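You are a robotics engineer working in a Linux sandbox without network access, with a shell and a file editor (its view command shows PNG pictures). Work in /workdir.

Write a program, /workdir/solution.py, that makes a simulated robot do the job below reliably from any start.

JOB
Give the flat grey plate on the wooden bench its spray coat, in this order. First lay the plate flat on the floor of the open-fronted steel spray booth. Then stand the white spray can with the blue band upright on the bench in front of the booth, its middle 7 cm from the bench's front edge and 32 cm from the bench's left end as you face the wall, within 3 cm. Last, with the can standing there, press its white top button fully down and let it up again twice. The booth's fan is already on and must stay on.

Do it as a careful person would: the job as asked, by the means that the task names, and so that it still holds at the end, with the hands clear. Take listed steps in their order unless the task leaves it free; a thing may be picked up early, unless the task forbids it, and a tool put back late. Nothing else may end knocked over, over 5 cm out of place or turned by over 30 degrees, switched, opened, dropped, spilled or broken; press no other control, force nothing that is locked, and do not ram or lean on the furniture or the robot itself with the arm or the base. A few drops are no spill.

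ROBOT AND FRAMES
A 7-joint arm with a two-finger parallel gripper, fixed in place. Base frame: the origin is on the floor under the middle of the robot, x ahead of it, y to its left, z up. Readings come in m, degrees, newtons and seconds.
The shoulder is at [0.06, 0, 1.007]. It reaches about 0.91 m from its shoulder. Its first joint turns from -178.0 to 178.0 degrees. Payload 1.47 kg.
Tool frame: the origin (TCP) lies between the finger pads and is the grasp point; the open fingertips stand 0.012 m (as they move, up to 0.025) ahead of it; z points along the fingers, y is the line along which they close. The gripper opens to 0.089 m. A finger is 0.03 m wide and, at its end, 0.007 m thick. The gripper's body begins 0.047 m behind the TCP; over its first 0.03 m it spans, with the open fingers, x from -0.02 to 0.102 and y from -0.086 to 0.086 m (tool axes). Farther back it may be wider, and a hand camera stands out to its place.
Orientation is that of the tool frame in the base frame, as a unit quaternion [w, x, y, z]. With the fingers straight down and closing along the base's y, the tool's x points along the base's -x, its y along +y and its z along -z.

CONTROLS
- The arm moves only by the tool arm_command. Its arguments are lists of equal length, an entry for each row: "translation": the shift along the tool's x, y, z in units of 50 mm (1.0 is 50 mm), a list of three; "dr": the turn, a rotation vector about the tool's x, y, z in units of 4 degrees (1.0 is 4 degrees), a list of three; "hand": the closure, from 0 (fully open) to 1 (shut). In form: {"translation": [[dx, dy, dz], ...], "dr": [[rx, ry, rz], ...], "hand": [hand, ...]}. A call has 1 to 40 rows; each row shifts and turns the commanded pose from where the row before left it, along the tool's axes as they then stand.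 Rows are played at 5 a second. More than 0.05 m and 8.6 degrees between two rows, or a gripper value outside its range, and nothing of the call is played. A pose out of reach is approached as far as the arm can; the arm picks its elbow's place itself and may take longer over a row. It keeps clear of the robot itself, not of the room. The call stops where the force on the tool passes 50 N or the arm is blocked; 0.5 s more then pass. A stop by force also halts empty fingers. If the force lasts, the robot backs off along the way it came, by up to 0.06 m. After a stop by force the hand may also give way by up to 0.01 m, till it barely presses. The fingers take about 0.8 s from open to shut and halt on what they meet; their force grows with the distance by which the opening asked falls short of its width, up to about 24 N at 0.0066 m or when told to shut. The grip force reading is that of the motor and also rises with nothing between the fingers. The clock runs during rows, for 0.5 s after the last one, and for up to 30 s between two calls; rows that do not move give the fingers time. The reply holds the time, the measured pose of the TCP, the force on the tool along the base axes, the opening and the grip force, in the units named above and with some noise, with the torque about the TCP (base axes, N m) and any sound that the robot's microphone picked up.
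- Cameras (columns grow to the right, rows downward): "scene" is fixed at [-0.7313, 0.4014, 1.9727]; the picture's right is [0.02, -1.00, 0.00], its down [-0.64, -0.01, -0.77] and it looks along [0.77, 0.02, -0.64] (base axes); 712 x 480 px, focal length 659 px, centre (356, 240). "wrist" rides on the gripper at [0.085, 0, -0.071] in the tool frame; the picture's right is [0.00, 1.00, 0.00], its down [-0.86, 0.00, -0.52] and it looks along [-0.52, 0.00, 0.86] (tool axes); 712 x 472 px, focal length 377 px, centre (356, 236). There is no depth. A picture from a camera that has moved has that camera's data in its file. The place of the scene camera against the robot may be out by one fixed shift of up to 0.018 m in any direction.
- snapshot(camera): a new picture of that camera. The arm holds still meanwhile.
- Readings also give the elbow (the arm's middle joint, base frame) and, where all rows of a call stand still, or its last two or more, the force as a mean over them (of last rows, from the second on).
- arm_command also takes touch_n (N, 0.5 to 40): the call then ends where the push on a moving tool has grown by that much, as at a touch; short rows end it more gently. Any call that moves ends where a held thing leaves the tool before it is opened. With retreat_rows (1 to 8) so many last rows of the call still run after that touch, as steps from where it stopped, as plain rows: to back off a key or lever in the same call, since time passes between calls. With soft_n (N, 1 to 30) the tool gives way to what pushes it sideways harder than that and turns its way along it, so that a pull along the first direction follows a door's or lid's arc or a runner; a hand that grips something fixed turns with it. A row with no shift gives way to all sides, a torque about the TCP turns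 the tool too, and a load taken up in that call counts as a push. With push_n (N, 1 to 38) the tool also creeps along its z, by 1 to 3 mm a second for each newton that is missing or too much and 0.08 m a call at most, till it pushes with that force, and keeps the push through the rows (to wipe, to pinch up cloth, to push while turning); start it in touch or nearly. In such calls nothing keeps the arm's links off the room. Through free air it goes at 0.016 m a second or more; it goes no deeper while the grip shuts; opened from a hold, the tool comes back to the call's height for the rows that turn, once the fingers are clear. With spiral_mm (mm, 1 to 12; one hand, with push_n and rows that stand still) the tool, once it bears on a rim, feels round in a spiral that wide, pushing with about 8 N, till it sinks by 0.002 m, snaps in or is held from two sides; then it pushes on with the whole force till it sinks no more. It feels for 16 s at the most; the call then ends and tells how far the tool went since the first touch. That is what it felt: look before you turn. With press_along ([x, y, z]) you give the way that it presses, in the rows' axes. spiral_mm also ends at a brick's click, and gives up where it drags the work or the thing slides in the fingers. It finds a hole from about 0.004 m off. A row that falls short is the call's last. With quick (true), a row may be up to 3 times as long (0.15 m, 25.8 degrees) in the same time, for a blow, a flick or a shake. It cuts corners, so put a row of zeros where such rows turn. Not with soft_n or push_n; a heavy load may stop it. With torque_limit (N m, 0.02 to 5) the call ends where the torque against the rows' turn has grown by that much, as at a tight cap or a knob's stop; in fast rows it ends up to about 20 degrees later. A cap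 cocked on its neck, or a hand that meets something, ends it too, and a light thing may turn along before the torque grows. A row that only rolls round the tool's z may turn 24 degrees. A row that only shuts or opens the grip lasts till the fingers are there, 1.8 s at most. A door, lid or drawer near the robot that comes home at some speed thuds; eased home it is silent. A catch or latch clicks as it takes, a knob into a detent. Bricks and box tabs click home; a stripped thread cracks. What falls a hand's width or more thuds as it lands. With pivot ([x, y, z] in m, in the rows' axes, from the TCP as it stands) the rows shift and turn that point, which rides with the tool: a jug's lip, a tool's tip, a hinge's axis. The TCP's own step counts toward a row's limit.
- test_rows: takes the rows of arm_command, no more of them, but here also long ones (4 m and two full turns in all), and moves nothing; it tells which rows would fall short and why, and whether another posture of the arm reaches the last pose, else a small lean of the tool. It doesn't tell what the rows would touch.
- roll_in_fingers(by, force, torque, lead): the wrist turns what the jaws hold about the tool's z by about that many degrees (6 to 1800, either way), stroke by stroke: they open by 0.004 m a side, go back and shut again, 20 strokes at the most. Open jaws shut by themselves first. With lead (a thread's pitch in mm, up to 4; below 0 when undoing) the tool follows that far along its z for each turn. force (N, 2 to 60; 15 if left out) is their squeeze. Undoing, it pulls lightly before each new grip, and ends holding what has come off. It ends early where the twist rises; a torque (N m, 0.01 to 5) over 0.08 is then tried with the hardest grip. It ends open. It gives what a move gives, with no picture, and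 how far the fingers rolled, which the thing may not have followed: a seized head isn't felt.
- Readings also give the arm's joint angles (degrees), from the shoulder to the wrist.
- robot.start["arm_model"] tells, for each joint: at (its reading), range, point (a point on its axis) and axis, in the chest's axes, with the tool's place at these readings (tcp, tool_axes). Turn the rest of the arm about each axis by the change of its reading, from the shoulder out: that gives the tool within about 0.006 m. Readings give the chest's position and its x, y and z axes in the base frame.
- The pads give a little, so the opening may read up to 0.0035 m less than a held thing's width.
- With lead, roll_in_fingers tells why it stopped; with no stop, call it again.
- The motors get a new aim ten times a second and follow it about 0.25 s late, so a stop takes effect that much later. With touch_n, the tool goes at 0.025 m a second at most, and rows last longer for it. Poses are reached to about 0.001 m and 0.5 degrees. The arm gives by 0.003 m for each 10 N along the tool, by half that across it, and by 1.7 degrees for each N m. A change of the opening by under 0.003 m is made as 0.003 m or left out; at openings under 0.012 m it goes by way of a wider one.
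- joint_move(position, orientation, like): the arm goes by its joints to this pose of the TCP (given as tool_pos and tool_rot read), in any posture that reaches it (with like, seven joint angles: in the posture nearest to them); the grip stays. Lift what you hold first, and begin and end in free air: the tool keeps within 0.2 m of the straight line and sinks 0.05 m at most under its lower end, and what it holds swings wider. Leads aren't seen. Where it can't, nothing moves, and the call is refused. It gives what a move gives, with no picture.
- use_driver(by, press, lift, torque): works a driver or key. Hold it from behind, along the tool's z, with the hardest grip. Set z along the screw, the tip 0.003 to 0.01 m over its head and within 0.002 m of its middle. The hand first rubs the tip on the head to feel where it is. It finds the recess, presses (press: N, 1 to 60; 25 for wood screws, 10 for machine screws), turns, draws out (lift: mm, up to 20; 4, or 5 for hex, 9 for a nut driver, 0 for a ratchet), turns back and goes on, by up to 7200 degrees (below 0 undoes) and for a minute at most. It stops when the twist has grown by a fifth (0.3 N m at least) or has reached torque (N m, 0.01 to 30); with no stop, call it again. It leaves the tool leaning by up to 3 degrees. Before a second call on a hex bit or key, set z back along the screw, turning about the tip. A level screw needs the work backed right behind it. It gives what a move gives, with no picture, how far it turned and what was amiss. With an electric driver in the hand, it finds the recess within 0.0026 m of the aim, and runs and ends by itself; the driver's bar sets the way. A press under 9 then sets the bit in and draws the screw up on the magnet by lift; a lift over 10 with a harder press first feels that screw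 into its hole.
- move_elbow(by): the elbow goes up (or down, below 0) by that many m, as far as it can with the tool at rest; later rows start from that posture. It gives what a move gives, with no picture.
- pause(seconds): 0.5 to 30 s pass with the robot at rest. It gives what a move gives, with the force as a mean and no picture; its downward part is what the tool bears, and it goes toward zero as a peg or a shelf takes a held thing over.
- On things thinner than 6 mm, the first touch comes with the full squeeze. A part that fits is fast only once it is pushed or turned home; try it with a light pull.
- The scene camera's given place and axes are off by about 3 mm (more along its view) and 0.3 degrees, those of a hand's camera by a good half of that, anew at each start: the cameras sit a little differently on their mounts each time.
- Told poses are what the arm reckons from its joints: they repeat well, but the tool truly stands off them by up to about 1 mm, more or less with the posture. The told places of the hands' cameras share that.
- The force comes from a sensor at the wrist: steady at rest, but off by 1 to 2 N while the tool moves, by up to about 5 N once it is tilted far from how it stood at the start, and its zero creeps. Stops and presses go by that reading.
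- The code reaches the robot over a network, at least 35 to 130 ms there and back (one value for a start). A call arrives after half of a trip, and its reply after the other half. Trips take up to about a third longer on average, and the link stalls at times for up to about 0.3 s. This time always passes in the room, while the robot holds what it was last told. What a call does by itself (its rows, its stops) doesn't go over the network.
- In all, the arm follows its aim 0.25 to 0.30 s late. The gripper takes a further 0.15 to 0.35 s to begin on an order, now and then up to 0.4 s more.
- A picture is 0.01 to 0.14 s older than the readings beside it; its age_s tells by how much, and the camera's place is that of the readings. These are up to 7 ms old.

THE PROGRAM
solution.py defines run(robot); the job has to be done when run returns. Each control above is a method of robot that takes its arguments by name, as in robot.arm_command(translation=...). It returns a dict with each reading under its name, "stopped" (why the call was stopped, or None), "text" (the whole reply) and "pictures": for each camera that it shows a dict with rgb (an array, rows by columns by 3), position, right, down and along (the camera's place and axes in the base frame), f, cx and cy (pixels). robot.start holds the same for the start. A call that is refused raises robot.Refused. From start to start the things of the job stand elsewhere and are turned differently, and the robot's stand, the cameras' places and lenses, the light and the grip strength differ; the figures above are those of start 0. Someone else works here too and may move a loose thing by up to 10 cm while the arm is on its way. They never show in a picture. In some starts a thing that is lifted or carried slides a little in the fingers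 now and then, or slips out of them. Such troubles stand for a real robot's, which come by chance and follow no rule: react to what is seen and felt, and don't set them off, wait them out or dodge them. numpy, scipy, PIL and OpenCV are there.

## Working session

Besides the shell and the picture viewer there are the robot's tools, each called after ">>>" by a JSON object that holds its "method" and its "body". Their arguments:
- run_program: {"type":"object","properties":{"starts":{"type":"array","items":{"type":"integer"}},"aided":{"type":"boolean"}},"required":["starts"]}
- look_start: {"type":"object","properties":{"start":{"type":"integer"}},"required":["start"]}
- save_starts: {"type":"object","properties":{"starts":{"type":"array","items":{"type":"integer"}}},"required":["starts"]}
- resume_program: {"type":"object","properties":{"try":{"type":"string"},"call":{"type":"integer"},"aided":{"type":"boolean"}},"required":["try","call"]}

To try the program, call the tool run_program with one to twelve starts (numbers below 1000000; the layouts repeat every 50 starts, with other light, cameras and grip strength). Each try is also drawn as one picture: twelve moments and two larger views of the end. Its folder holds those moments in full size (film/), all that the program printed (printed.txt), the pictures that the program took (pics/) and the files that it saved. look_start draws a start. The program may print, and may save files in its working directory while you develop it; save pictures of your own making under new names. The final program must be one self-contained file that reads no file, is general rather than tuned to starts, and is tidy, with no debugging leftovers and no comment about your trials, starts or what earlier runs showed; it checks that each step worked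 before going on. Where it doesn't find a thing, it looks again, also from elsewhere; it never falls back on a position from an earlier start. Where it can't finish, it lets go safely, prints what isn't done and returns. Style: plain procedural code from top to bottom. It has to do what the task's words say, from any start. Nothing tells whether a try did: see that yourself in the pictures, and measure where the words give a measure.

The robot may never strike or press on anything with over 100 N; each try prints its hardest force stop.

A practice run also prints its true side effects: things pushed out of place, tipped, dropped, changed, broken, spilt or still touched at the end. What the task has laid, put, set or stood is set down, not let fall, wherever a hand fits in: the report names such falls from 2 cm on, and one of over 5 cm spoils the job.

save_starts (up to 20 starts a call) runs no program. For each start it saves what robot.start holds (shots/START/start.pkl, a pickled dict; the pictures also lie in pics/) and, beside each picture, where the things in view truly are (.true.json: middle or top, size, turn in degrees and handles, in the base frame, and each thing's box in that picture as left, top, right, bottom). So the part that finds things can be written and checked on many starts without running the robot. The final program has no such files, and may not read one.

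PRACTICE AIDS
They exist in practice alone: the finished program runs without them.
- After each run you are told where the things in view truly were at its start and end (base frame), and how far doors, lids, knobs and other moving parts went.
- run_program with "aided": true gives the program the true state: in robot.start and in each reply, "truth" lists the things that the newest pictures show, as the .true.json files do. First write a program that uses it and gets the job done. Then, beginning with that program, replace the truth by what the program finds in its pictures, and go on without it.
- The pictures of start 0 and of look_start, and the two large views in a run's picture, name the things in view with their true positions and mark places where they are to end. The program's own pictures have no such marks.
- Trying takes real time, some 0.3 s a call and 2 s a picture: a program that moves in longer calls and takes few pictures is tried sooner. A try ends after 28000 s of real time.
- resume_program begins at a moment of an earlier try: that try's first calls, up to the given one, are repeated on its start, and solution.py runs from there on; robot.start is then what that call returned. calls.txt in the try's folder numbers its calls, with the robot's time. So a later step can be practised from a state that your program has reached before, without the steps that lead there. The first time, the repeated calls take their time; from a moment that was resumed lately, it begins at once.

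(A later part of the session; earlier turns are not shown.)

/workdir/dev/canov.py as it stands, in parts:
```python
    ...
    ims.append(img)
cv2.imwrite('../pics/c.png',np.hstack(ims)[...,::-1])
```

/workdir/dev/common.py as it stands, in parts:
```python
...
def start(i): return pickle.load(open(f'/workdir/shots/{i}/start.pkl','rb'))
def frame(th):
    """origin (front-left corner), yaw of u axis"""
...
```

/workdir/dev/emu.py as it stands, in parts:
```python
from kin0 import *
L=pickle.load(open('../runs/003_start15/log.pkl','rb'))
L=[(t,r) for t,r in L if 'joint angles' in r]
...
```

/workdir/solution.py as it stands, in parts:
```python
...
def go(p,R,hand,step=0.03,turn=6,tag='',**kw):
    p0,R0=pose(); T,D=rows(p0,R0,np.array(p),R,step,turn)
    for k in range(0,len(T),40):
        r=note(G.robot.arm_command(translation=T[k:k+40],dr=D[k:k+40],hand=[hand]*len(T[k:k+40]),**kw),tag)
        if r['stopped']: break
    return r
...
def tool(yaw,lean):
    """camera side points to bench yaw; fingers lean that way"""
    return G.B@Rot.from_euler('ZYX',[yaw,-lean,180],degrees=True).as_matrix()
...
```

View /workdir/pics/c.png

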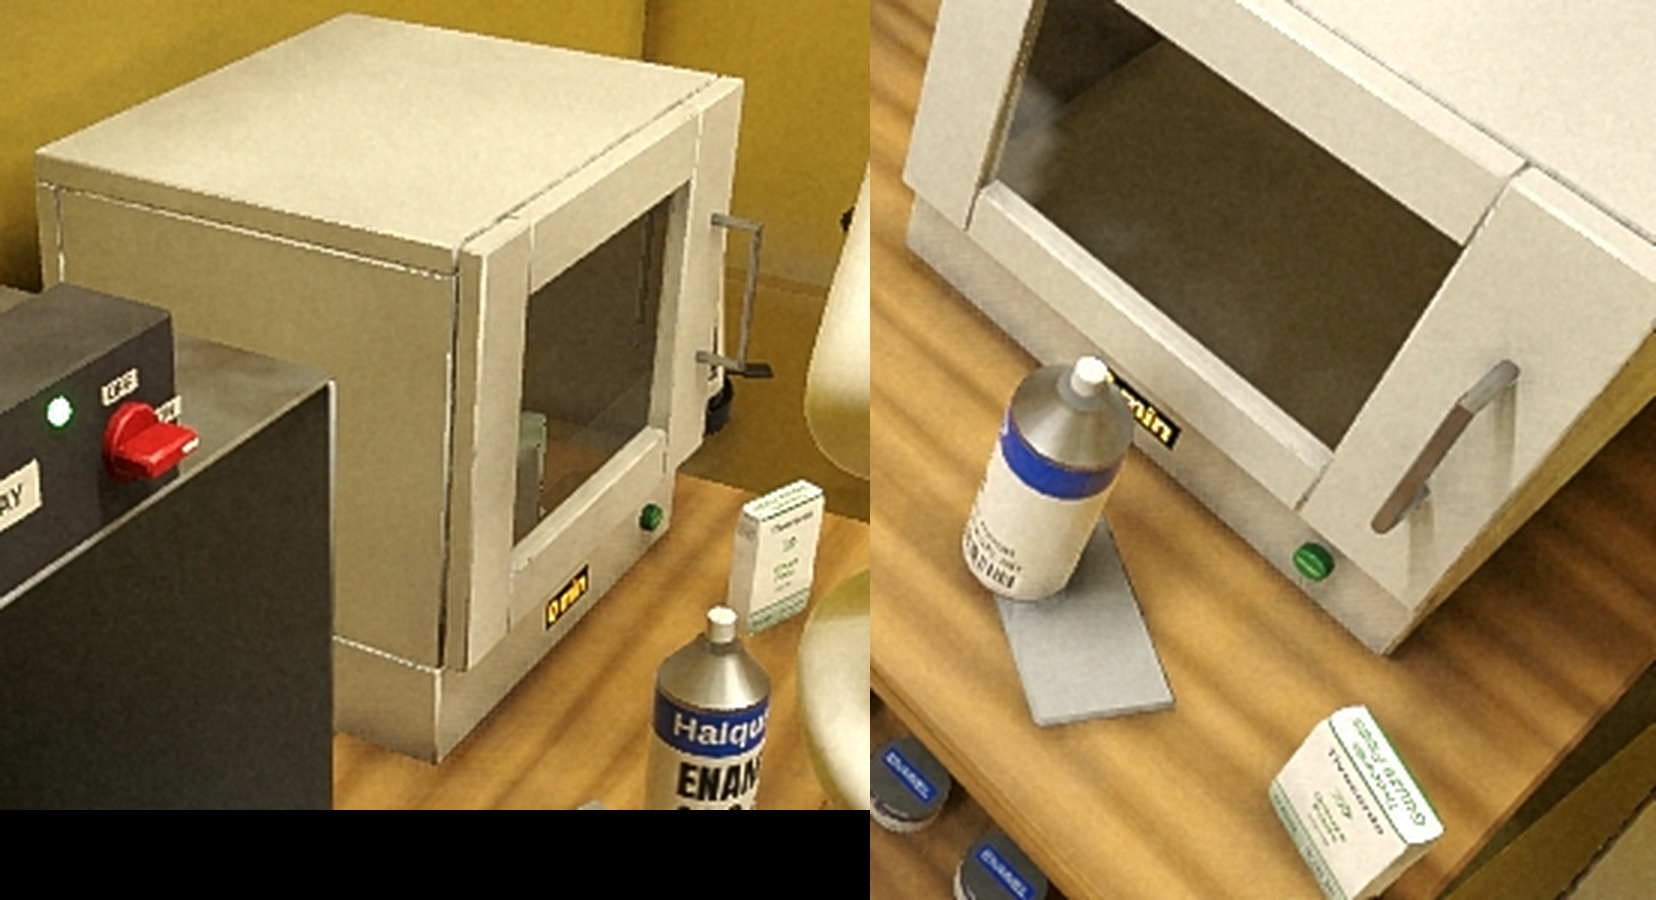

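```bash
cd /workdir/dev && cat > p1_head.py <<'E'
"""Give the grey plate its spray coat: plate into the booth, can onto its spot, two presses.

All places are in the bench frame: the origin is the front left corner of the bench top,
u runs along the front edge, v toward the wall, z up. A tool pose is
[u, v, z, yaw, lean]: the fingers close along a level line, the camera side of the
hand faces yaw (degrees from u), and the fingers lean that way by lean degrees.
"""
from types import SimpleNamespace

import cv2
import numpy as np
from scipy.optimize import least_squares
from scipy.spatial.transform import Rotation

# The furniture, as boxes (low corner, high corner).
BENCH_HEIGHT = 0.90
BENCH = ((0.0, 0.0, -0.04), (1.30, 0.61, 0.0))
BOOTH = ((0.07, 0.18, 0.0), (0.57, 0.58, 0.394))
CABINET = ((0.80, 0.24, 0.0), (1.22, 0.56, 0.37))
BOOTH_FLOOR = 0.004
FIXTURES = [
    ((-0.02, 0.0, -0.9), (1.32, 0.61, 0.0)),      # bench
    ((0.07, 0.18, 0.0), (0.075, 0.6, 0.4)),       # booth, left wall
    ((0.565, 0.18, 0.0), (0.57, 0.6, 0.4)),       # booth, right wall
    ((0.07, 0.18, 0.388), (0.57, 0.6, 2.0)),      # booth, roof and all above it
    ((0.18, 0.165, 0.39), (0.45, 0.3, 0.5)),      # fan panel
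    ((0.36, 0.135, 0.41), (0.44, 0.2, 0.47)),     # fan switch
    ((0.797, 0.218, 0.0), (1.22, 0.6, 2.0)),      # cabinet with its door and button
    ((1.13, 0.14, 0.14), (1.21, 0.3, 0.32)),      # cabinet handle
    ((-1.0, 0.54, -0.9), (2.0, 1.0, 2.0)),        # wall
    ((-1.0, -2.0, -0.9), (-0.06, 1.0, 2.0)),      # neighbours on the left
    ((1.36, -2.0, -0.9), (2.0, 1.0, 2.0)),        # neighbours on the right
]

# The things of the job and where they go.
PLATE_LENGTH, PLATE_WIDTH, PLATE_HEIGHT = 0.130, 0.085, 0.008
CAN_RADIUS, BAND_LOW, BAND_HIGH, CAN_SHOULDER = 0.033, 0.124, 0.150, 0.154
NECK_RADIUS, NECK_HEIGHT = 0.014, 0.184
BUTTON_RADIUS, BUTTON_TOP, BUTTON_TRAVEL = 0.008, 0.204, 0.004
PLATE_SPOT = np.array([0.32, 0.36])
CAN_SPOT = np.array([0.32, 0.07])

# The arm: each link's offset and twist, how readings become angles, and the joints' ranges.
LINK_OFFSETS = np.array([(0, 0, 0), (0, 0, 0), (0, -0.293, 0), (0.0525, 0, 0),
                         (0.0775, -0.3425, 0), (0, 0, 0), (0.076, 0.097, 0)])
LINK_TWISTS = Rotation.from_euler("x", [[0], [-90], [90], [90], [90], [90], [-90]], degrees=True).as_matrix()
JOINT_SIGNS = np.array([1, 1, 1, -1, 1, 1, 1])
JOINT_ZEROS = np.array([0, 0, 0, 180, 0, 0, 0])
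JOINT_LOW = np.array([-168, -95, -168, 30, -168, 15, -168])
JOINT_HIGH = np.array([168, 95, 168, 166, 168, 165, 168])
FLANGE_TO_TCP = 0.15
SHOULDER_AHEAD = 0.06
MAST = np.array([-0.10, 0.15])
OPEN_GAP, TIP_OPEN, TIP_SHUT = 0.0888, 0.012, 0.025
OPEN, SHUT = 0.0, 1.0

# Balls that cover the arm from the elbow on: link (7 is the tool), middle, radius.
ARM_BALLS = [
    (2, (0.0525, 0, 0), 0.06), (3, (0, 0, 0.06), 0.062), (3, (0.06, -0.06, 0.045), 0.058),
    (3, (0.0775, -0.13, 0), 0.055), (4, (0, 0, -0.16), 0.052), (4, (0, -0.03, -0.11), 0.048),
    (4, (0, -0.05, -0.055), 0.042), (4, (0, -0.05, 0), 0.048), (5, (0, 0, 0), 0.052),
    (5, (0.04, 0, 0), 0.054), (5, (0.076, 0, 0), 0.05), (5, (0.076, 0.05, 0), 0.046),
    (7, (0, 0, -0.16), 0.05), (7, (0, 0, -0.12), 0.042), (7, (0, 0.025, -0.08), 0.032),
    (7, (0, -0.025, -0.08), 0.032), (7, (0, 0.064, -0.055), 0.022), (7, (0, -0.064, -0.055), 0.022),
    (7, (0.087, 0, -0.078), 0.026), (7, (0.06, 0, -0.11), 0.018), (7, (-0.042, 0, -0.10), 0.024),
]
FINGER_BALLS = [(7, (0, 0.047, -0.003), 0.017), (7, (0, -0.047, -0.003), 0.017)]

cell = SimpleNamespace()


class Trouble(Exception):
    """A step did not work out."""


E
cat > p2_arm.py <<'E'
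# ---------------------------------------------------------------- geometry and planning

def wrap(angle, period=360):
    return (angle + period / 2) % period - period / 2


def heading(yaw):
    return np.array([np.cos(np.radians(yaw)), np.sin(np.radians(yaw)), 0.0])


def tool_axes(pose):
    pose = np.asarray(pose, float)
    angles = np.stack([pose[..., 3], -pose[..., 4], np.full(pose.shape[:-1], 180.0)], -1)
    return Rotation.from_euler("ZYX", angles, degrees=True).as_matrix()


def shifted(pose, along=0.0, up=0.0):
    """The pose moved along its fingers and upward."""
    return np.r_[pose[:3] + along * tool_axes(pose)[:, 2] + (0, 0, up), pose[3:]]


def set_bench(corner, yaw):
    """Place the bench frame in the robot's base frame."""
    cell.origin = np.array([corner[0], corner[1], BENCH_HEIGHT])
    cell.axes = Rotation.from_euler("z", yaw, degrees=True).as_matrix()
    cell.shoulder = to_bench(np.array(cell.reading["chest position"]) + (SHOULDER_AHEAD, 0, 0))


def to_bench(point):
    return (np.asarray(point, float) - cell.origin) @ cell.axes


def bearing(point):
    """The direction from the shoulder to a point."""
    return np.degrees(np.arctan2(point[1] - cell.shoulder[1], point[0] - cell.shoulder[0]))


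def tool_frame():
    w, x, y, z = cell.reading["tool_rot"]
    return to_bench(cell.reading["tool_pos"]), cell.axes.T @ Rotation.from_quat([x, y, z, w]).as_matrix()


def tool_pose():
    """The measured pose, its yaw counted the way the last joint is wound."""
    place, axes = tool_frame()
    yaw = np.degrees(np.arctan2(axes[0, 1], -axes[1, 1]))
    lean = np.degrees(np.arctan2(axes[2, 0], -axes[2, 2]))
    wound = bearing(place) - cell.reading["joint angles"][6]
    return np.r_[place, wound + wrap(yaw - wound), lean]


def link_frames(joints):
    """Origins and axes of the seven links and the tool, for many postures at once."""
    angles = np.radians(JOINT_ZEROS + JOINT_SIGNS * joints)
    spin = np.zeros(joints.shape + (3, 3))
    spin[..., 0, 0] = spin[..., 1, 1] = np.cos(angles)
    spin[..., 1, 0] = np.sin(angles)
    spin[..., 0, 1] = -spin[..., 1, 0]
    spin[..., 2, 2] = 1
    origin, axes = np.tile(cell.shoulder, (len(joints), 1)), cell.axes.T
    origins, frames = [], []
    for k in range(7):
        origin = origin + axes @ LINK_OFFSETS[k]
        axes = axes @ LINK_TWISTS[k] @ spin[:, k]
        origins.append(origin)
        frames.append(axes)
    return np.stack(origins + [origin + FLANGE_TO_TCP * axes[:, :, 2]], 1), np.stack(frames + [axes], 1)


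def follow(joints, poses, rounds, mobility=np.ones(7)):
    """The postures that reach the poses with the least joint motion, and by how much they miss."""
    wanted = tool_axes(poses)
    for _ in range(rounds):
        origins, frames = link_frames(joints)
        turn = Rotation.from_matrix(wanted @ frames[:, 7].transpose(0, 2, 1)).as_rotvec()
        error = np.hstack([poses[:, :3] - origins[:, 7], turn])
        axes = frames[:, :7, :, 2] * (JOINT_SIGNS * mobility)[:, None]
        rates = np.concatenate([np.cross(axes, origins[:, 7:] - origins[:, :7]), axes], 2)
        gram = rates.transpose(0, 2, 1) @ rates + 1e-4 * np.eye(6)
        step = np.degrees(rates @ np.linalg.solve(gram, error[..., None]))[..., 0] * mobility
        joints = joints + step / np.maximum(1, np.abs(step).max(1, keepdims=True) / 25)
    return joints, np.linalg.norm(error[:, :3], axis=1) + 0.2 * np.linalg.norm(turn, axis=1)


def clearance(joints, things, load=()):
    """The least distance from the arm and its load to the room, for many postures.

    Things are rounded boxes (low corner, high corner, radius); the load is a list of balls.
    """
    origins, frames = link_frames(joints)
    links, middles, radii = (np.array(column) for column in zip(*ARM_BALLS, *FINGER_BALLS, *load))
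    points = origins[:, links] + np.einsum("nbij,bj->nbi", frames[:, links], middles)
    mast = to_bench(np.r_[MAST, 0])
    robot = [(cell.shoulder - (0, 0, 1), cell.shoulder, 0.06), (mast, mast + (0, 0, 2), 0.01)]
    solids = [(*box, 0.0) for box in FIXTURES] + robot + list(things)
    low, high, rounding = (np.array(column) for column in zip(*solids))
    outside = np.maximum(np.maximum(low - points[:, :, None], points[:, :, None] - high), 0)
    gaps = np.sqrt(np.einsum("nbsi,nbsi->nbs", outside, outside)) - rounding - radii[:, None]
    gaps[:, len(ARM_BALLS):, 0] = 1.0  # fingers and load may come down to the bench
    return gaps.min((1, 2))


def joint_room(joints):
    return np.minimum(joints - JOINT_LOW, JOINT_HIGH - joints).min(1)


def comfort(poses, things, load=()):
    """Rate poses, reached with the elbow up, by clearance and joint room; below 0 is unusable."""
    poses = np.array(poses, float)
    wrists = poses[:, :3] - 0.25 * tool_axes(poses)[:, :, 2]
    out = bearing(wrists.T)
    out = bearing(poses.T) + wrap(out - bearing(poses.T))
    joints = np.tile([0.0, -10, 0, 110, 0, 80, 0], (len(poses), 1))
    joints[:, 0] = wrap(out + np.degrees(np.arctan2(cell.axes[1, 0], cell.axes[0, 0])))
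    joints[:, 6] = out - poses[:, 3]
    joints, miss = follow(joints, poses, 16, np.array([1, 1, 0.2, 1, 1, 1, 1]))
    rating = np.minimum(clearance(joints, things, load) - 0.006, 0.0015 * (joint_room(joints) - 2))
    return np.where(miss < 0.002, np.minimum(rating, 0.04), -1.0)


def leg_length(step):
    return np.linalg.norm(step[..., :3], axis=-1) + 0.002 * np.abs(step[..., 3:]).sum(-1)


def route_costs(routes, things, load):
    """Play routes of key poses through from the present posture; infinite where one fails."""
    joints = np.tile(cell.reading["joint angles"], (len(routes), 1)).astype(float)
    least_gap = min(0.005, clearance(joints[:1], things, load)[0] - 0.002)
    least_room = min(0.0, joint_room(joints[:1])[0] - 2)
    costs = np.zeros(len(routes))
    for leg in range(routes.shape[1] - 1):
        alive = np.flatnonzero(np.isfinite(costs))
        if not len(alive):
            break
        first, change = routes[alive, leg], routes[alive, leg + 1] - routes[alive, leg]
        count = int(leg_length(change).max() / 0.025) + 1
        for k in range(1, count + 1):
            joints[alive], miss = follow(joints[alive], first + change * k / count, 3)
            gap, room = clearance(joints[alive], things, load), joint_room(joints[alive])
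            worry = 4000 * np.maximum(0.05 - gap, 0) ** 2 + 0.01 * np.maximum(20 - room, 0) ** 2
            costs[alive] += leg_length(change) / count * (1 + worry)
            costs[alive[(gap < least_gap) | (room < least_room) | (miss > 0.003)]] = np.inf
    return costs


def plan_route(goal, things, load=()):
    """Key poses to the goal by way of two sampled points; a load stays level and over the bench."""
    here, count = tool_pose(), 120
    rng = np.random.default_rng(0)
    for _ in range(5):
        share = rng.choice([0, 0, 0.25, 0.5], (count, 2, 1))
        turned = rng.choice([0, 0, 0.25, 0.5, 1], (count, 2, 1))
        turned[:, 1] = np.minimum(turned[:, 1], 1 - turned[:, 0])
        ends = np.array([here, goal])
        vias = ends + (ends[::-1] - ends) * np.where(np.arange(5) < 3, share, turned)
        detour = rng.uniform((-0.15, -0.32, -0.03), (0.15, 0.08, 0.28), (count, 2, 3))
        detour *= rng.uniform(0, 1.2, (count, 2, 3)).clip(0, 1) * (rng.random((count, 2, 3)) < 0.7)
        detour[:8] = 0
        if len(load):
            detour[..., 2] = 0
        vias[..., :3] += detour
        vias[..., 2] = np.maximum(vias[..., 2], min(here[2], goal[2]))
        if len(load):
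            vias[..., 1] = np.maximum(vias[..., 1], 0.06)
        routes = np.concatenate([np.tile(here, (count, 1, 1)), vias, np.tile(goal, (count, 1, 1))], 1)
        costs = route_costs(routes, things, load)
        if np.isfinite(costs.min()):
            return routes[costs.argmin(), 1:]
    return None


# ---------------------------------------------------------------- moving

def play(keys, step, turn, **options):
    """Move through key poses in rows of at most step metres and turn degrees; return why it stopped."""
    last, (place, axes) = tool_pose(), tool_frame()
    shifts, turns = [], []
    for key in keys:
        change = key - last
        count = int(max(np.linalg.norm(change[:3]) / step, np.linalg.norm(change[3:]) / turn)) + 1
        for k in range(1, count + 1):
            pose = last + change * k / count
            shifts.append(((pose[:3] - place) @ axes / 0.05).tolist())
            turns.append((Rotation.from_matrix(axes.T @ tool_axes(pose)).as_rotvec(degrees=True) / 4).tolist())
            place, axes = pose[:3], tool_axes(pose)
        last = key
    shifts.append([0.0] * 3)
    turns.append([0.0] * 3)
    for k in range(0, len(shifts), 40):
        cell.reading = cell.robot.arm_command(translation=shifts[k:k + 40], dr=turns[k:k + 40],
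                                              hand=[cell.hand] * len(shifts[k:k + 40]), **options)
        if cell.reading["stopped"] or "out of reach" in cell.reading["text"]:
            return cell.reading["stopped"] or "out of reach"
    return None


def set_hand(closure):
    cell.hand = closure
    cell.reading = cell.robot.arm_command(translation=[[0, 0, 0]] * 5, dr=[[0, 0, 0]] * 5, hand=[closure] * 5)


def force_up():
    """The mean upward force on the resting tool."""
    cell.reading = cell.robot.pause(seconds=0.5)
    return cell.reading["wrist_force"][2]


def travel(goal, things):
    """Take the empty hand to a pose on a free route."""
    for attempt in range(3):
        route = plan_route(goal, things)
        if route is not None:
            play(route, 0.03, 6)
            if leg_length(tool_pose() - goal) < 0.01:
                return
        cell.reading = cell.robot.move_elbow(by=0.15)
    raise Trouble("the hand found no free way")


E
cat > aid1.py <<'E'
import pickle
np.set_printoptions(precision=4,suppress=True,linewidth=160)
LOG=[]
def say(tag):
    r=cell.reading
    print(tag,r['clock'],tool_pose(),r['joint angles'],'F',r['wrist_force'],'M',r['moment'],'gap',r['finger_gap'],r['finger_force'],r['stopped'])
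def snap(tag,c='wrist'):
    r=cell.robot.snapshot(camera=c); LOG.append((tag,c,r,dict(cell.reading,pictures=None)))
    for t in r.get('truth',[]): cell.th[t['name']]=t
def tcan():
    t=cell.th['blue spray paint can']; return to_bench(t['centre'])-(0,0,0.092)
def tplate():
    t=cell.th['primed frame badge']; return np.r_[to_bench(t['centre'])-(0,0,0.004),t['yaw']-cell.byaw]
def can_solid(c): return (c,c+(0,0,0.175),CAN_RADIUS)
def can_grip(c,yaw): return shifted(np.r_[c+(0,0,0.132),yaw,35],-0.009)
def ball_load(pose,pts,r): return [(7,(np.array(p)-pose[:3])@tool_axes(pose),r) for p in pts]
def best(poses,things,load=(),pref=0):
    r=comfort(poses,things,load); k=np.argmax(np.where(r>0,r+pref,r-1)); print('best',poses[k],r[k]); return poses[k]
def move_can(target):
    c=tcan()
    yaws=bearing(c)+np.arange(-105,106,15)
    G=np.array([can_grip(c,y) for y in yaws]); P=np.array([shifted(g,-0.12) for g in G])
    r=np.minimum(comfort(G,[]),comfort(P,[can_solid(c)])); print(r)
    k=np.argmax(r-0.00005*np.abs(yaws-bearing(c))); yaw=yaws[k]
    travel(P[k],[can_solid(c)]); say('pre'); snap('can_pre')
    c2=tcan()
    if np.linalg.norm(c2-c)>0.01: print('moved',c2-c); return move_can(target)
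    g=can_grip(c2,yaw)
    play([shifted(g,-0.04)],0.02,4); say('near'); snap('can_near')
    play([g],0.01,4,touch_n=5); say('at'); snap('can_at'); f0=force_up()
    set_hand(SHUT); say('shut'); snap('can_shut')
    h=g.copy(); h[2]+=0.016-c2[2]
    play([h],0.005,4); print('weight',force_up()-f0); say('lift'); snap('can_lift'); snap('can_lift','scene')
    load=ball_load(g,[c2+(0,0,z) for z in (0.03,0.09,0.15)],CAN_RADIUS)
    yaws=bearing(target)+np.arange(-105,106,15)
    D=np.array([can_grip(np.r_[target,0.016],y) for y in yaws])
    r=np.minimum(comfort(D,[],load),comfort([shifted(d,-0.12) for d in D],[]))
    d=D[np.argmax(r-0.00005*np.abs(yaws-bearing(target))-0.00003*np.abs(yaws-yaw))]
    route=plan_route(d,[],load); print(route)
    print(play(route,0.015,4)); say('carried'); snap('can_carried'); print(tcan(),cell.th['blue spray paint can'])
    print(play([shifted(d,up=-0.022)],0.003,4,touch_n=3)); say('down'); print(force_up()-f0)
    set_hand(OPEN); snap('can_open')
    play([shifted(tool_pose(),-0.12)],0.015,4); say('back'); snap('can_back'); print(tcan())
def plate_grip(p,yaw,lean): return np.r_[p[:2],p[2]+TIP_OPEN*np.cos(np.radians(lean))+0.015*abs(np.sin(np.radians(lean))),yaw,lean]
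def lay_plate():
    p=tplate(); things=[can_solid(tcan())]
    yaws=[bearing(p)+wrap(p[3]+k-bearing(p)) for k in (0,180)]
    G=np.array([plate_grip(p,y,l) for y in yaws for l in (10,-10)])
    r=np.minimum(comfort(G,things),comfort([shifted(g,up=0.1) for g in G],things)); print(G,r)
    g=G[np.argmax(r-0.01*(G[:,4]<0)-0.00002*np.abs(G[:,3]-bearing(p)))]
    travel(shifted(g,up=0.10),things); say('hover'); snap('plate_hover')
    p2=tplate()
    if np.linalg.norm(p2[:2]-p[:2])>0.01: print('moved',p2-p); return lay_plate()
    play([shifted(g,up=0.018)],0.015,4); say('low');play([shifted(g,up=0.018)],0.015,4); say('low'); snap('plate_low')
    print(play([shifted(g,up=-0.004)],0.002,4,touch_n=3)); say('touch'); print(g); snap('plate_touch')
    play([shifted(tool_pose(),up=0.002)],0.002,4); f0=force_up()
    set_hand(SHUT); print(force_up()-f0); say('shut'); snap('plate_shut')
    play([shifted(g,up=0.016)],0.004,4); print('weight',force_up()-f0); say('lift'); snap('plate_lift'); snap('plate_lift','scene'); print(cell.th['primed frame badge'])
    load=ball_load(g,[p[:3]+a*0.055*heading(p[3])+b*0.033*heading(p[3]+90) for a in (-1,1) for b in (-1,1)],0.015)
    yaws=bearing(PLATE_SPOT)+np.arange(-165,166,15)
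    D=np.array([np.r_[PLATE_SPOT+(0,-0.01),g[2]+0.016,y,g[4]] for y in yaws])
    d=best(D,things,load,-0.00005*np.abs(yaws-90))
    route=plan_route(d,things,load); print(route)
    print(play(route,0.015,4)); say('carried'); snap('plate_carried'); print(cell.th['primed frame badge'])
    print(play([shifted(d,up=-0.02)],0.002,4,touch_n=3)); say('down'); print(force_up()-f0)
    set_hand(OPEN); say('open'); snap('plate_open')
    play([shifted(tool_pose(),up=0.02)],0.004,4); say('up'); snap('plate_up')
    play([tool_pose()+(0,-0.05,0.03,0,0)],0.02,4); say('up'); snap('plate_up2'); print(tplate())
def press():
    c=tcan(); things=[can_solid(c)]
    yaws=bearing(c)+np.arange(-120,121,15)
    D=np.array([np.r_[c+(0,0,BUTTON_TOP+TIP_SHUT+0.05),y,0] for y in yaws])
    d=best(D,things,(),-0.00005*np.abs(yaws-bearing(c)))
    travel(d,things); say('over'); snap('press_over'); set_hand(SHUT); snap('press_shut')
    play([shifted(d,up=-0.045)],0.01,4); say('5mm'); snap('press_low')
    for k in range(24):
        cell.reading=cell.robot.arm_command(translation=[[0,0,0.02],[0,0,0],[0,0,0]],dr=[[0,0,0]]*3,hand=[1]*3); f=force_up(); snap('press'); print(k,tool_pose()[2]-TIP_SHUT-BUTTON_TOP,f,cell.th['spray can button']['now'],cell.reading['finger_gap'])
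        if f>36: break
    play([d],0.005,4); say('up')
def run(robot):
    cell.robot,cell.reading,cell.hand=robot,robot.start,OPEN
    cell.th={t['name']:t for t in robot.start['truth']}
    b=cell.th['spray booth floor']; cell.byaw=b['yaw']
    set_bench(np.array(b['top'])-0.32*heading(b['yaw'])-0.36*heading(b['yaw']+90),b['yaw'])
    try:
        say('start')
        travel(np.array([0.25,0.02,0.33,100,25]),[can_solid(tcan())]); say('survey'); snap('survey')
        cell.reading=robot.move_elbow(by=0.15); say('elbow'); print(cell.reading['text'])
        move_can(np.array([0.12,0.09]))
        lay_plate()
        move_can(CAN_SPOT)
        press()
    finally:
        pickle.dump(LOG,open('log.pkl','wb'))
E
cat p1_head.py p2_arm.py aid1.py > ../solution.py
```

```text
(no output)
```

>>> {"method": "run_program", "body": {"starts": [15], "aided": true}}

```text
start 15: the program ran to its end; ended at 179 s after 151 calls; force stops 0; side effects: paint can button was pressed out of turn; picture: runs/004_start15/film.png
truly, at the start (base frame, m): primed frame badge middle [0.622, -0.072, 0.904], turned 121.0 degrees; spray booth floor top [0.382, 0.523, 0.904], turned -45.0 degrees; blue spray paint can middle [0.582, -0.05, 1.0], turned -149.0 degrees; paint bench top top [0.576, 0.251, 0.9], turned 45.0 degrees; spray can button middle [0.582, -0.05, 1.104], slid to -0.0 (shut 0.0, open 0.004); spray booth fan switch middle [0.303, 0.331, 1.34], turned to 90.0 degrees (shut 0.0, open 90.0)
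truly, at the end (base frame, m): primed frame badge middle [0.323, 0.171, 0.904], turned 75.0 degrees; spray booth floor top [0.382, 0.523, 0.904], turned -45.0 degrees; blue spray paint can middle [0.177, 0.319, 0.992], turned -59.0 degrees; paint bench top top [0.576, 0.251, 0.9], turned 45.0 degrees; spray can button middle [0.177, 0.319, 1.096], slid to -0.0 (shut 0.0, open 0.004); spray booth fan switch middle [0.303, 0.331, 1.34], turned to 90.0 degrees (shut 0.0, open 90.0)
truly, parts that move: spray can button slides from 0 (shut) to 4 (open) mm: -0 at the start, -0 to 4 on the way, -0 at the end; spray booth fan switch turns from 0 (shut) to 90 (open) degrees: 90 at the start, 90 to 90 on the way, 90 at the end; drying cabinet door turns from 0 (shut) to 110 (open) degrees: 0 at the start, 0 to 0 on the way, 0 at the end; drying cabinet start key slides from 0 (shut) to 4 (open) mm: -0 at the start, -0 to -0 on the way, -0 at the end
0699   0.1535 175.1269  35.2674] [123.0, -71.1, -50.8, 142.8, -26.3, 67.4, -38.4] F [0.4, -0.1, -3.6] M [0.0, 0.02, 0.03] gap 0.0652 27.9 None
[0.3193 0.0708 0.013 ] {'name': 'blue spray paint can', 'centre': [0.177, 0.319, 1.005], 'size': [0.066, 0.066, 0.184], 'yaw': -59.0, 'tilt': 0, 'foot_top_z': [0.913, 1.098]}
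stopped in row 7: the force on the tool changed by as much as was asked; the commanded pose now lies on the row's line, as far along as the tool got
down 103.5 [  0.325    0.0699   0.1405 174.6241  35.0882] [121.9, -71.0, -52.0, 144.8, -27.2, 65.5, -38.7] F [0.2, 0.0, -2.7] M [0.03, -0.02, 0.02] gap 0.0652 27.3 stopped in row 7: the force on the tool changed by as much as was asked; the commanded pose now lies on the row's line, as far along as the tool got
-3.9
back 109.4 [  0.394    0.0627   0.2384 174.6075  35.2335] [120.4, -71.9, -43.4, 128.0, -20.3, 84.6, -41.2] F [0.3, 0.1, 0.0] M [0.0, 0.03, 0.03] gap 0.0888 0.0 None
[ 0.3193  0.0708 -0.    ]
best [  0.3193   0.0708   0.279  144.8426   0.    ] 0.020023453388482944
over 112.2 [  0.3192   0.0711   0.2788 144.6546   0.3094] [117.1, -28.7, -31.3, 103.6, -14.8, 100.7, -13.6] F [0.0, 0.0, -0.1] M [0.01, 0.0, 0.0] gap 0.0888 0.0 None
5mm 116.9 [  0.3194   0.0714   0.2338 144.6552  -0.0136] [116.5, -31.6, -31.9, 112.9, -16.2, 94.4, -12.4] F [0.3, -0.2, 0.1] M [0.03, 0.05, 0.0] gap 0.0 22.4 None
0 0.0040999999999999925 0.1 -0.0 0.0
1 0.0028999999999999027 0.1 -0.0 0.0
2 0.0020000000000000018 0.1 -0.0 0.0
3 0.0009999999999998899 0.1 -0.0 0.0
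4 9.999999999998899e-05 0.4 -0.0 0.0
5 -0.0007999999999999119 0.9 -0.0 0.0
6 -0.0008999999999999009 2.8 -0.0 0.0
7 -0.0008999999999999009 4.6 -0.0 0.0
8 -0.0008999999999999009 6.5 -0.0 0.0
9 -0.001000000000000112 8.2 -0.0 0.0
10 -0.0013000000000000789 9.7 0.0003 0.0
11 -0.0017000000000000348 11.2 0.0007 0.0
12 -0.0018000000000000238 11.6 0.0008 0.0
13 -0.0021999999999999797 13.1 0.0011 0.0
14 -0.0025999999999999357 14.3 0.0015 0.0
15 -0.0027999999999999137 15.0 0.0016 0.0
16 -0.0030000000000001137 16.7 0.002 0.0
17 -0.0034000000000000696 18.4 0.0024 0.0
18 -0.0035000000000000586 18.5 0.0024 0.0
19 -0.0038000000000000256 20.0 0.0028 0.0
20 -0.0041999999999999815 21.3 0.0031 0.0
21 -0.0044999999999999485 22.3 0.0034 0.0
22 -0.0047999999999999154 23.7 0.0037 0.0
23 -0.0051000000000001044 25.3 0.004 0.0
up 179.4 [  0.3191   0.0714   0.2654 145.1383  -0.8805] [118.3, -28.7, -32.5, 105.3, -15.2, 100.1, -13.5] F [0.4, 0.1, 0.0] M [-0.02, 0.05, 0.0] gap 0.0 22.5 None
```

```bash
cd /workdir && cut -c1-260 runs/004_start15/printed.txt | head -70
```

```text
start 0.0 [  0.458    0.084    0.3739 225.       0.    ] [45.2, -15.9, 0.4, 80.4, 0.1, 115.6, -134.3] F [0.0, 0.0, 0.0] M [0.0, 0.0, 0.0] gap 0.0888 0.1 None
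survey 5.8 [ 0.2496  0.02    0.3296 99.7591 24.852 ] [30.5, -50.7, 29.2, 113.0, 22.1, 87.3, 4.3] F [0.3, 0.0, 0.5] M [-0.02, 0.04, 0.01] gap 0.0888 0.1 None
elbow 7.3 [ 0.2496  0.0202  0.3299 99.8698 24.7413] [67.0, -40.0, 15.1, 114.0, -0.9, 82.4, 25.6] F [0.6, 0.4, 0.0] M [-0.04, 0.07, 0.02] gap 0.0888 0.1 None
clock: 7.3
tool_pos: [0.0919, 0.3325, 1.2299]
tool_rot: [-0.099, 0.867, 0.45, 0.19]
wrist_force: [0.6, 0.4, 0.0]
moment: [-0.04, 0.07, 0.02]
finger_gap: 0.0888
finger_force: 0.1
joint angles: [67.0, -40.0, 15.1, 114.0, -0.9, 82.4, 25.6]
elbow: [-0.0109, -0.132, 1.264]
out of reach, approached as far as the arm can: row 1
chest position: [-0.0001, 0.0, 1.0072]
chest axes: [[1.0, 0.0, 0.0], [0.0, 1.0, 0.0], [0.0, 0.0, 1.0]]
[-1.     -0.0307 -0.0196 -0.0022  0.0265  0.0334  0.0193  0.0136  0.0193  0.0334  0.04    0.04    0.04    0.04   -1.    ]
pre 12.9 [ 0.8597  0.0238  0.2455 84.7262 35.2504] [70.7, -58.0, -58.9, 112.0, -33.9, 69.5, -24.4] F [0.6, 0.0, 0.1] M [0.0, 0.07, 0.03] gap 0.0888 0.1 None
near 14.7 [ 0.8632  0.0682  0.1797 84.5025 35.0402] [75.5, -57.0, -67.4, 118.2, -38.3, 58.5, -21.7] F [0.2, -0.1, 0.1] M [0.01, 0.02, 0.02] gap 0.0888 0.1 None
at 17.2 [ 0.8665  0.0911  0.1477 84.4701 35.0033] [79.1, -55.7, -72.8, 119.8, -40.3, 52.8, -20.8] F [0.3, -0.2, 0.0] M [0.04, 0.02, 0.03] gap 0.0888 0.0 None
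shut 20.7 [ 0.8665  0.0911  0.148  84.5025 35.0402] [79.1, -55.7, -72.8, 119.8, -40.3, 52.8, -20.8] F [0.4, -0.1, 0.3] M [0.0, 0.03, 0.02] gap 0.0652 27.7 None
weight -3.7
lift 23.2 [ 0.8661  0.0914  0.1549 84.5025 35.0402] [79.2, -55.3, -72.0, 119.0, -39.7, 53.7, -20.9] F [0.5, 0.3, -3.7] M [-0.05, 0.07, 0.0] gap 0.0652 27.6 None
[[  0.8499   0.0914   0.1549 104.9366  35.0301]
 [  0.4956   0.06     0.1551 166.2389  35.    ]
 [  0.125    0.0888   0.1554 166.2389  35.    ]]
None
carried 36.2 [  0.1253   0.088    0.1529 166.3385  34.7364] [133.6, -31.0, -44.0, 136.6, -4.6, 36.4, -30.1] F [0.5, 0.4, -3.3] M [-0.09, 0.02, 0.06] gap 0.0652 27.7 None
[0.1199 0.0892 0.013 ] {'name': 'blue spray paint can', 'centre': [0.049, 0.473, 1.005], 'size': [0.066, 0.066, 0.184], 'yaw': -68.0, 'tilt': 0, 'foot_top_z': [0.913, 1.097]}
stopped in row 7: the force on the tool changed by as much as was asked; the commanded pose now lies on the row's line, as far along as the tool got
down 38.3 [  0.1254   0.0889   0.1399 166.3385  34.7364] [133.9, -30.2, -45.0, 138.1, -3.9, 34.3, -31.2] F [0.8, -0.3, -1.6] M [-0.06, 0.01, 0.05] gap 0.0652 28.0 stopped in row 7: the force on the tool changed by as much as was asked; the commanded pose now l
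-2.9
back 44.2 [  0.1922   0.0723   0.2379 166.2721  34.9151] [124.6, -43.3, -35.4, 131.0, -7.7, 55.2, -27.9] F [0.2, 0.2, 0.1] M [-0.02, 0.01, 0.03] gap 0.0888 0.1 None
[ 0.1199  0.0906 -0.    ]
[[  0.9104   0.109    0.0144 166.      10.    ]
 [  0.9104   0.109    0.0144 166.     -10.    ]
 [  0.9104   0.109    0.0144 -14.      10.    ]
 [  0.9104   0.109    0.0144 -14.     -10.    ]] [0.0212 0.0166 0.0166 0.0212]
hover 50.8 [  0.9099   0.1079   0.1129 165.9066  10.2245] [123.8, -66.5, -78.9, 72.4, -59.4, 108.3, -96.2] F [0.3, 0.0, 0.3] M [0.0, 0.04, 0.01] gap 0.0888 0.1 None
low 53.0 [  0.9103   0.1095   0.0324 165.9304  10.0303] [119.3, -73.6, -81.6, 83.4, -64.4, 100.4, -94.0] F [0.4, -0.2, 0.3] M [0.03, 0.06, 0.01] gap 0.0888 0.0 None
low 54.0 [  0.9109   0.1088   0.0325 165.9304  10.0303] [119.2, -73.6, -81.6, 83.4, -64.4, 100.4, -94.1] F [0.5, -0.3, 0.3] M [0.04, 0.08, 0.01] gap 0.0888 0.0 None
stopped in row 12: the force on the tool changed by as much as was asked; the commanded pose now lies on the row's line, as far along as the tool got
touch 57.2 [  0.9102   0.109    0.0148 165.9785   9.8484] [119.0, -74.5, -83.0, 84.7, -65.2, 99.2, -93.8] F [0.1, -0.7, 1.4] M [0.06, 0.04, 0.0] gap 0.0888 0.4 stopped in row 12: the force on the tool changed by as much as was asked; the commanded pose now lie
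[  0.9104   0.109    0.0144 166.      10.    ]
0.0
shut 62.8 [  0.9104   0.1089   0.0171 165.9601   9.7059] [118.8, -74.4, -82.9, 84.8, -65.1, 99.1, -93.8] F [0.2, -0.1, 0.3] M [0.05, 0.04, -0.02] gap 0.0848 28.1 None
weight -1.4000000000000001
lift 65.6 [  0.9099   0.1086   0.0298 165.9441  10.0733] [119.1, -73.5, -82.1, 83.6, -64.0, 100.1, -94.1] F [0.2, -0.2, -1.1] M [0.04, 0.03, 0.0] gap 0.0848 27.7 None
{'name': 'primed frame badge', 'centre': [0.622, -0.072, 0.917], 'size': [0.13, 0.085, 0.008], 'yaw': 121.0, 'tilt': 0, 'foot_top_z': [0.912, 0.921]}
best [ 0.32    0.35    0.0304 88.3723 10.    ] 0.019826184127783503
[[  0.9099   0.06     0.0298 165.9441  10.0733]
 [  0.2829   0.0857   0.0304  88.3723  10.    ]
 [  0.32     0.35     0.0304  88.3723  10.    ]]
stopped in row 31: the held thing left the tool; the commanded pose is now the measured one
carried 73.0 [  0.5104   0.0745   0.0308 116.7926   9.8455] [97.6, -65.1, -55.6, 152.5, -49.5, 72.4, 3.3] F [-0.2, -0.2, 0.4] M [0.04, 0.0, -0.02] gap 0.0743 0.5 stopped in row 31: the held thing left the tool; the commanded pose is now the measured one
{'name': 'primed frame badge', 'centre': [0.333, 0.165, 0.904], 'size': [0.13, 0.085, 0.008], 'yaw': 75.0, 'tilt': 0, 'foot_top_z': [0.9, 0.908]}
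stopped in row 1: the force on the tool changed by as much as was asked; the commanded pose now lies on the row's line, as far along as the tool got
down 74.0 [  0.5096   0.0748   0.0343 116.6907  10.1958] [97.5, -65.2, -54.9, 152.3, -49.1, 72.4, 3.3] F [0.5, -0.1, 1.4] M [0.05, 0.05, 0.01] gap 0.0 14.6 stopped in row 1: the force on the tool changed by as much as was asked; the commanded pose now lies on 
0.5
open 78.0 [  0.5102   0.0755   0.0347 116.6907  10.1958] [97.4, -65.1, -55.0, 152.2, -49.1, 72.3, 3.2] F [0.6, -0.3, 0.3] M [0.04, 0.09, 0.01] gap 0.0888 0.2 None
up 80.1 [  0.5103   0.0752   0.0549 116.6907  10.1958] [97.5, -64.9, -51.9, 150.0, -46.2, 74.8, 2.6] F [0.2, 0.2, 0.1] M [-0.02, 0.03, 0.0] gap 0.0888 0.0 None
up 81.7 [  0.5104   0.0248   0.0845 116.6907  10.1958] [91.2, -73.9, -41.6, 152.7, -40.1, 84.5, 1.6] F [0.3, -0.4, -0.2] M [0.06, 0.05, 0.01] gap 0.0888 0.1 None
[  0.5272   0.0694   0.     120.    ]
[-0.056  -0.0254  0.0051 -0.0126 -0.0109  0.004   0.0193  0.0136  0.0193  0.0334 -0.0092 -0.0417 -0.06   -0.06   -0.06  ]
pre 86.4 [  0.1916   0.074    0.238  166.2422  34.9687] [137.5, -50.5, -42.3, 130.1, -21.2, 57.8, -17.6] F [0.3, -0.1, 0.2] M [0.02, 0.02, 0.02] gap 0.0888 0.0 None
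near 88.4 [  0.1469   0.0832   0.1715 166.4209  34.9022] [142.1, -43.3, -50.0, 136.1, -22.4, 43.5, -17.4] F [0.6, -0.3, 0.5] M [0.03, 0.04, 0.04] gap 0.0888 0.1 None
at 90.9 [  0.1248   0.0902   0.1399 165.8021  34.9363] [145.8, -37.8, -54.9, 137.4, -21.5, 36.0, -17.9] F [0.3, 0.1, 0.4] M [-0.02, 0.0, 0.03] gap 0.0888 0.1 None
shut 94.4 [  0.1248   0.0898   0.1402 165.8261  34.9604] [145.8, -37.9, -54.8, 137.5, -21.6, 36.0, -17.9] F [-0.1, -0.3, 0.2] M [0.01, -0.01, 0.03] gap 0.0652 27.8 None
weight -4.0
lift 97.2 [  0.1249   0.0891   0.155  166.2789  34.8435] [145.6, -38.4, -53.4, 135.5, -20.7, 38.8, -18.2] F [0.2, -0.1, -3.5] M [0.0, -0.01, 0.02] gap 0.0652 28.2 None
[[  0.175    0.0842   0.1551 166.2789  34.8435]
```

View /workdir/runs/004_start15/film.png

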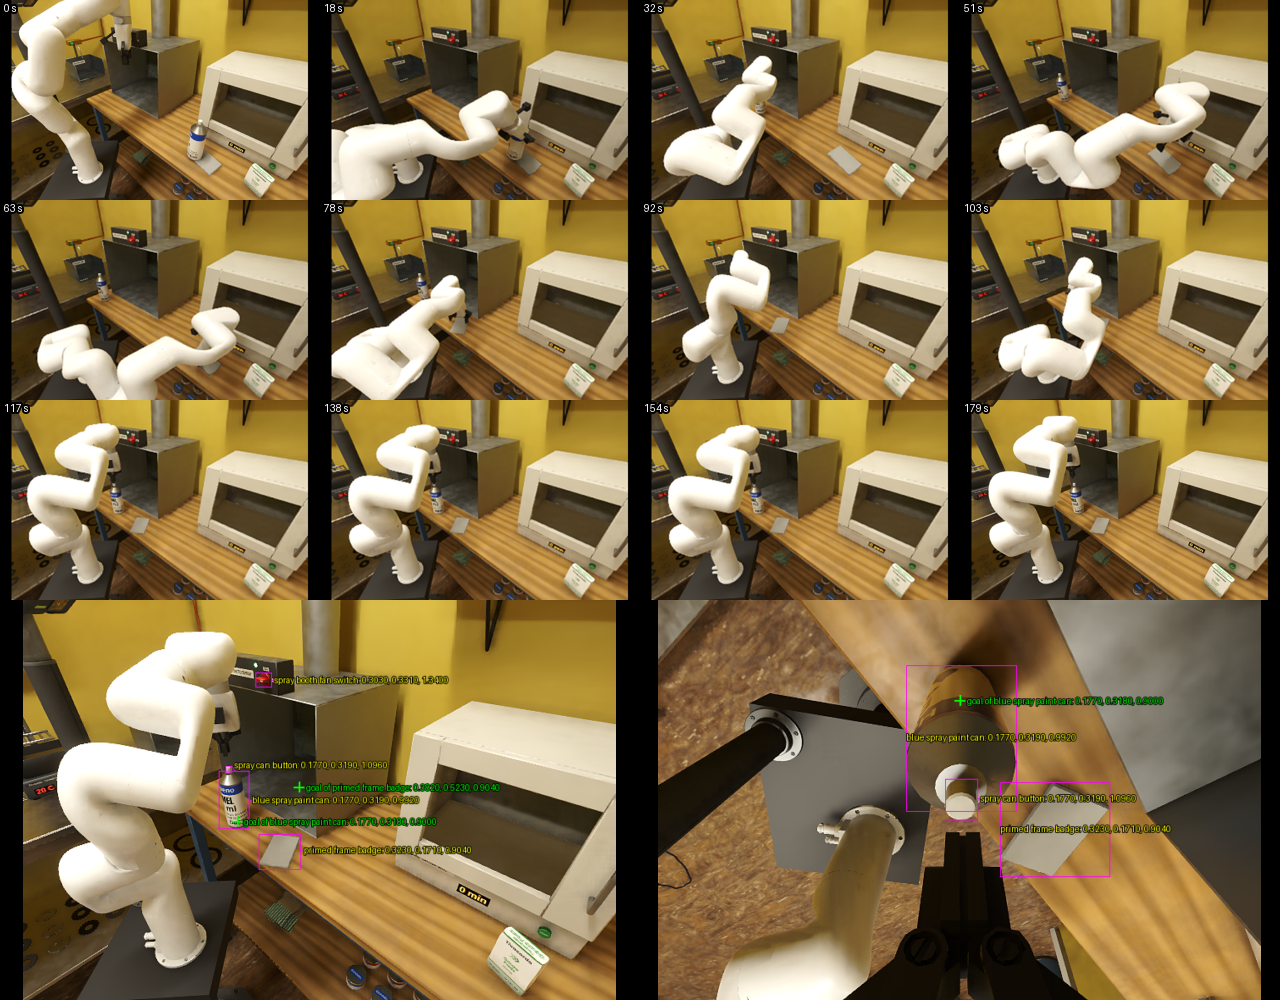

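```bash
cd /workdir/dev && cat > sheet.py <<'E'
import pickle,sys,cv2,numpy as np
L=pickle.load(open(sys.argv[1]+'/log.pkl','rb'))
if len(sys.argv)==2: print([(k,l[0],l[1]) for k,l in enumerate(L)]); sys.exit()
ims=[]
for k in sys.argv[2:]:
    t,c,r,_=L[int(k)]; im=np.zeros((480,712,3),np.uint8); a=r['pictures'][c]['rgb']; im[:a.shape[0]]=a
    cv2.putText(im,f'{k} {t}',(5,20),0,0.6,(0,255,0),2); ims.append(im)
while len(ims)%2: ims.append(ims[0]*0)
cv2.imwrite('../pics/c.png',np.vstack([np.hstack(ims[k:k+2]) for k in range(0,len(ims),2)])[...,::-1])
E
python3 sheet.py ../runs/004_start15; python3 sheet.py ../runs/004_start15 0 1 2 5 10 11 13 14
```

```text
[(0, 'survey', 'wrist'), (1, 'can_pre', 'wrist'), (2, 'can_near', 'wrist'), (3, 'can_at', 'wrist'), (4, 'can_shut', 'wrist'), (5, 'can_lift', 'wrist'), (6, 'can_lift', 'scene'), (7, 'can_carried', 'wrist'), (8, 'can_open', 'wrist'), (9, 'can_back', 'wrist'), (10, 'plate_hover', 'wrist'), (11, 'plate_low', 'wrist'), (12, 'plate_touch', 'wrist'), (13, 'plate_shut', 'wrist'), (14, 'plate_lift', 'wrist'), (15, 'plate_lift', 'scene'), (16, 'plate_carried', 'wrist'), (17, 'plate_open', 'wrist'), (18, 'plate_up', 'wrist'), (19, 'plate_up2', 'wrist'), (20, 'can_pre', 'wrist'), (21, 'can_near', 'wrist'), (22, 'can_at', 'wrist'), (23, 'can_shut', 'wrist'), (24, 'can_lift', 'wrist'), (25, 'can_lift', 'scene'), (26, 'can_carried', 'wrist'), (27, 'can_open', 'wrist'), (28, 'can_back', 'wrist'), (29, 'press_over', 'wrist'), (30, 'press_shut', 'wrist'), (31, 'press_low', 'wrist'), (32, 'press', 'wrist'), (33, 'press', 'wrist'), (34, 'press', 'wrist'), (35, 'press', 'wrist'), (36, 'press', 'wrist'), (37, 'press', 'wrist'), (38, 'press', 'wrist'), (39, 'press', 'wrist'), (40, 'press', 'wrist'), (41, 'press', 'wrist'), (42, 'press',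 'wrist'), (43, 'press', 'wrist'), (44, 'press', 'wrist'), (45, 'press', 'wrist'), (46, 'press', 'wrist'), (47, 'press', 'wrist'), (48, 'press', 'wrist'), (49, 'press', 'wrist'), (50, 'press', 'wrist'), (51, 'press', 'wrist'), (52, 'press', 'wrist'), (53, 'press', 'wrist'), (54, 'press', 'wrist'), (55, 'press', 'wrist')]
```

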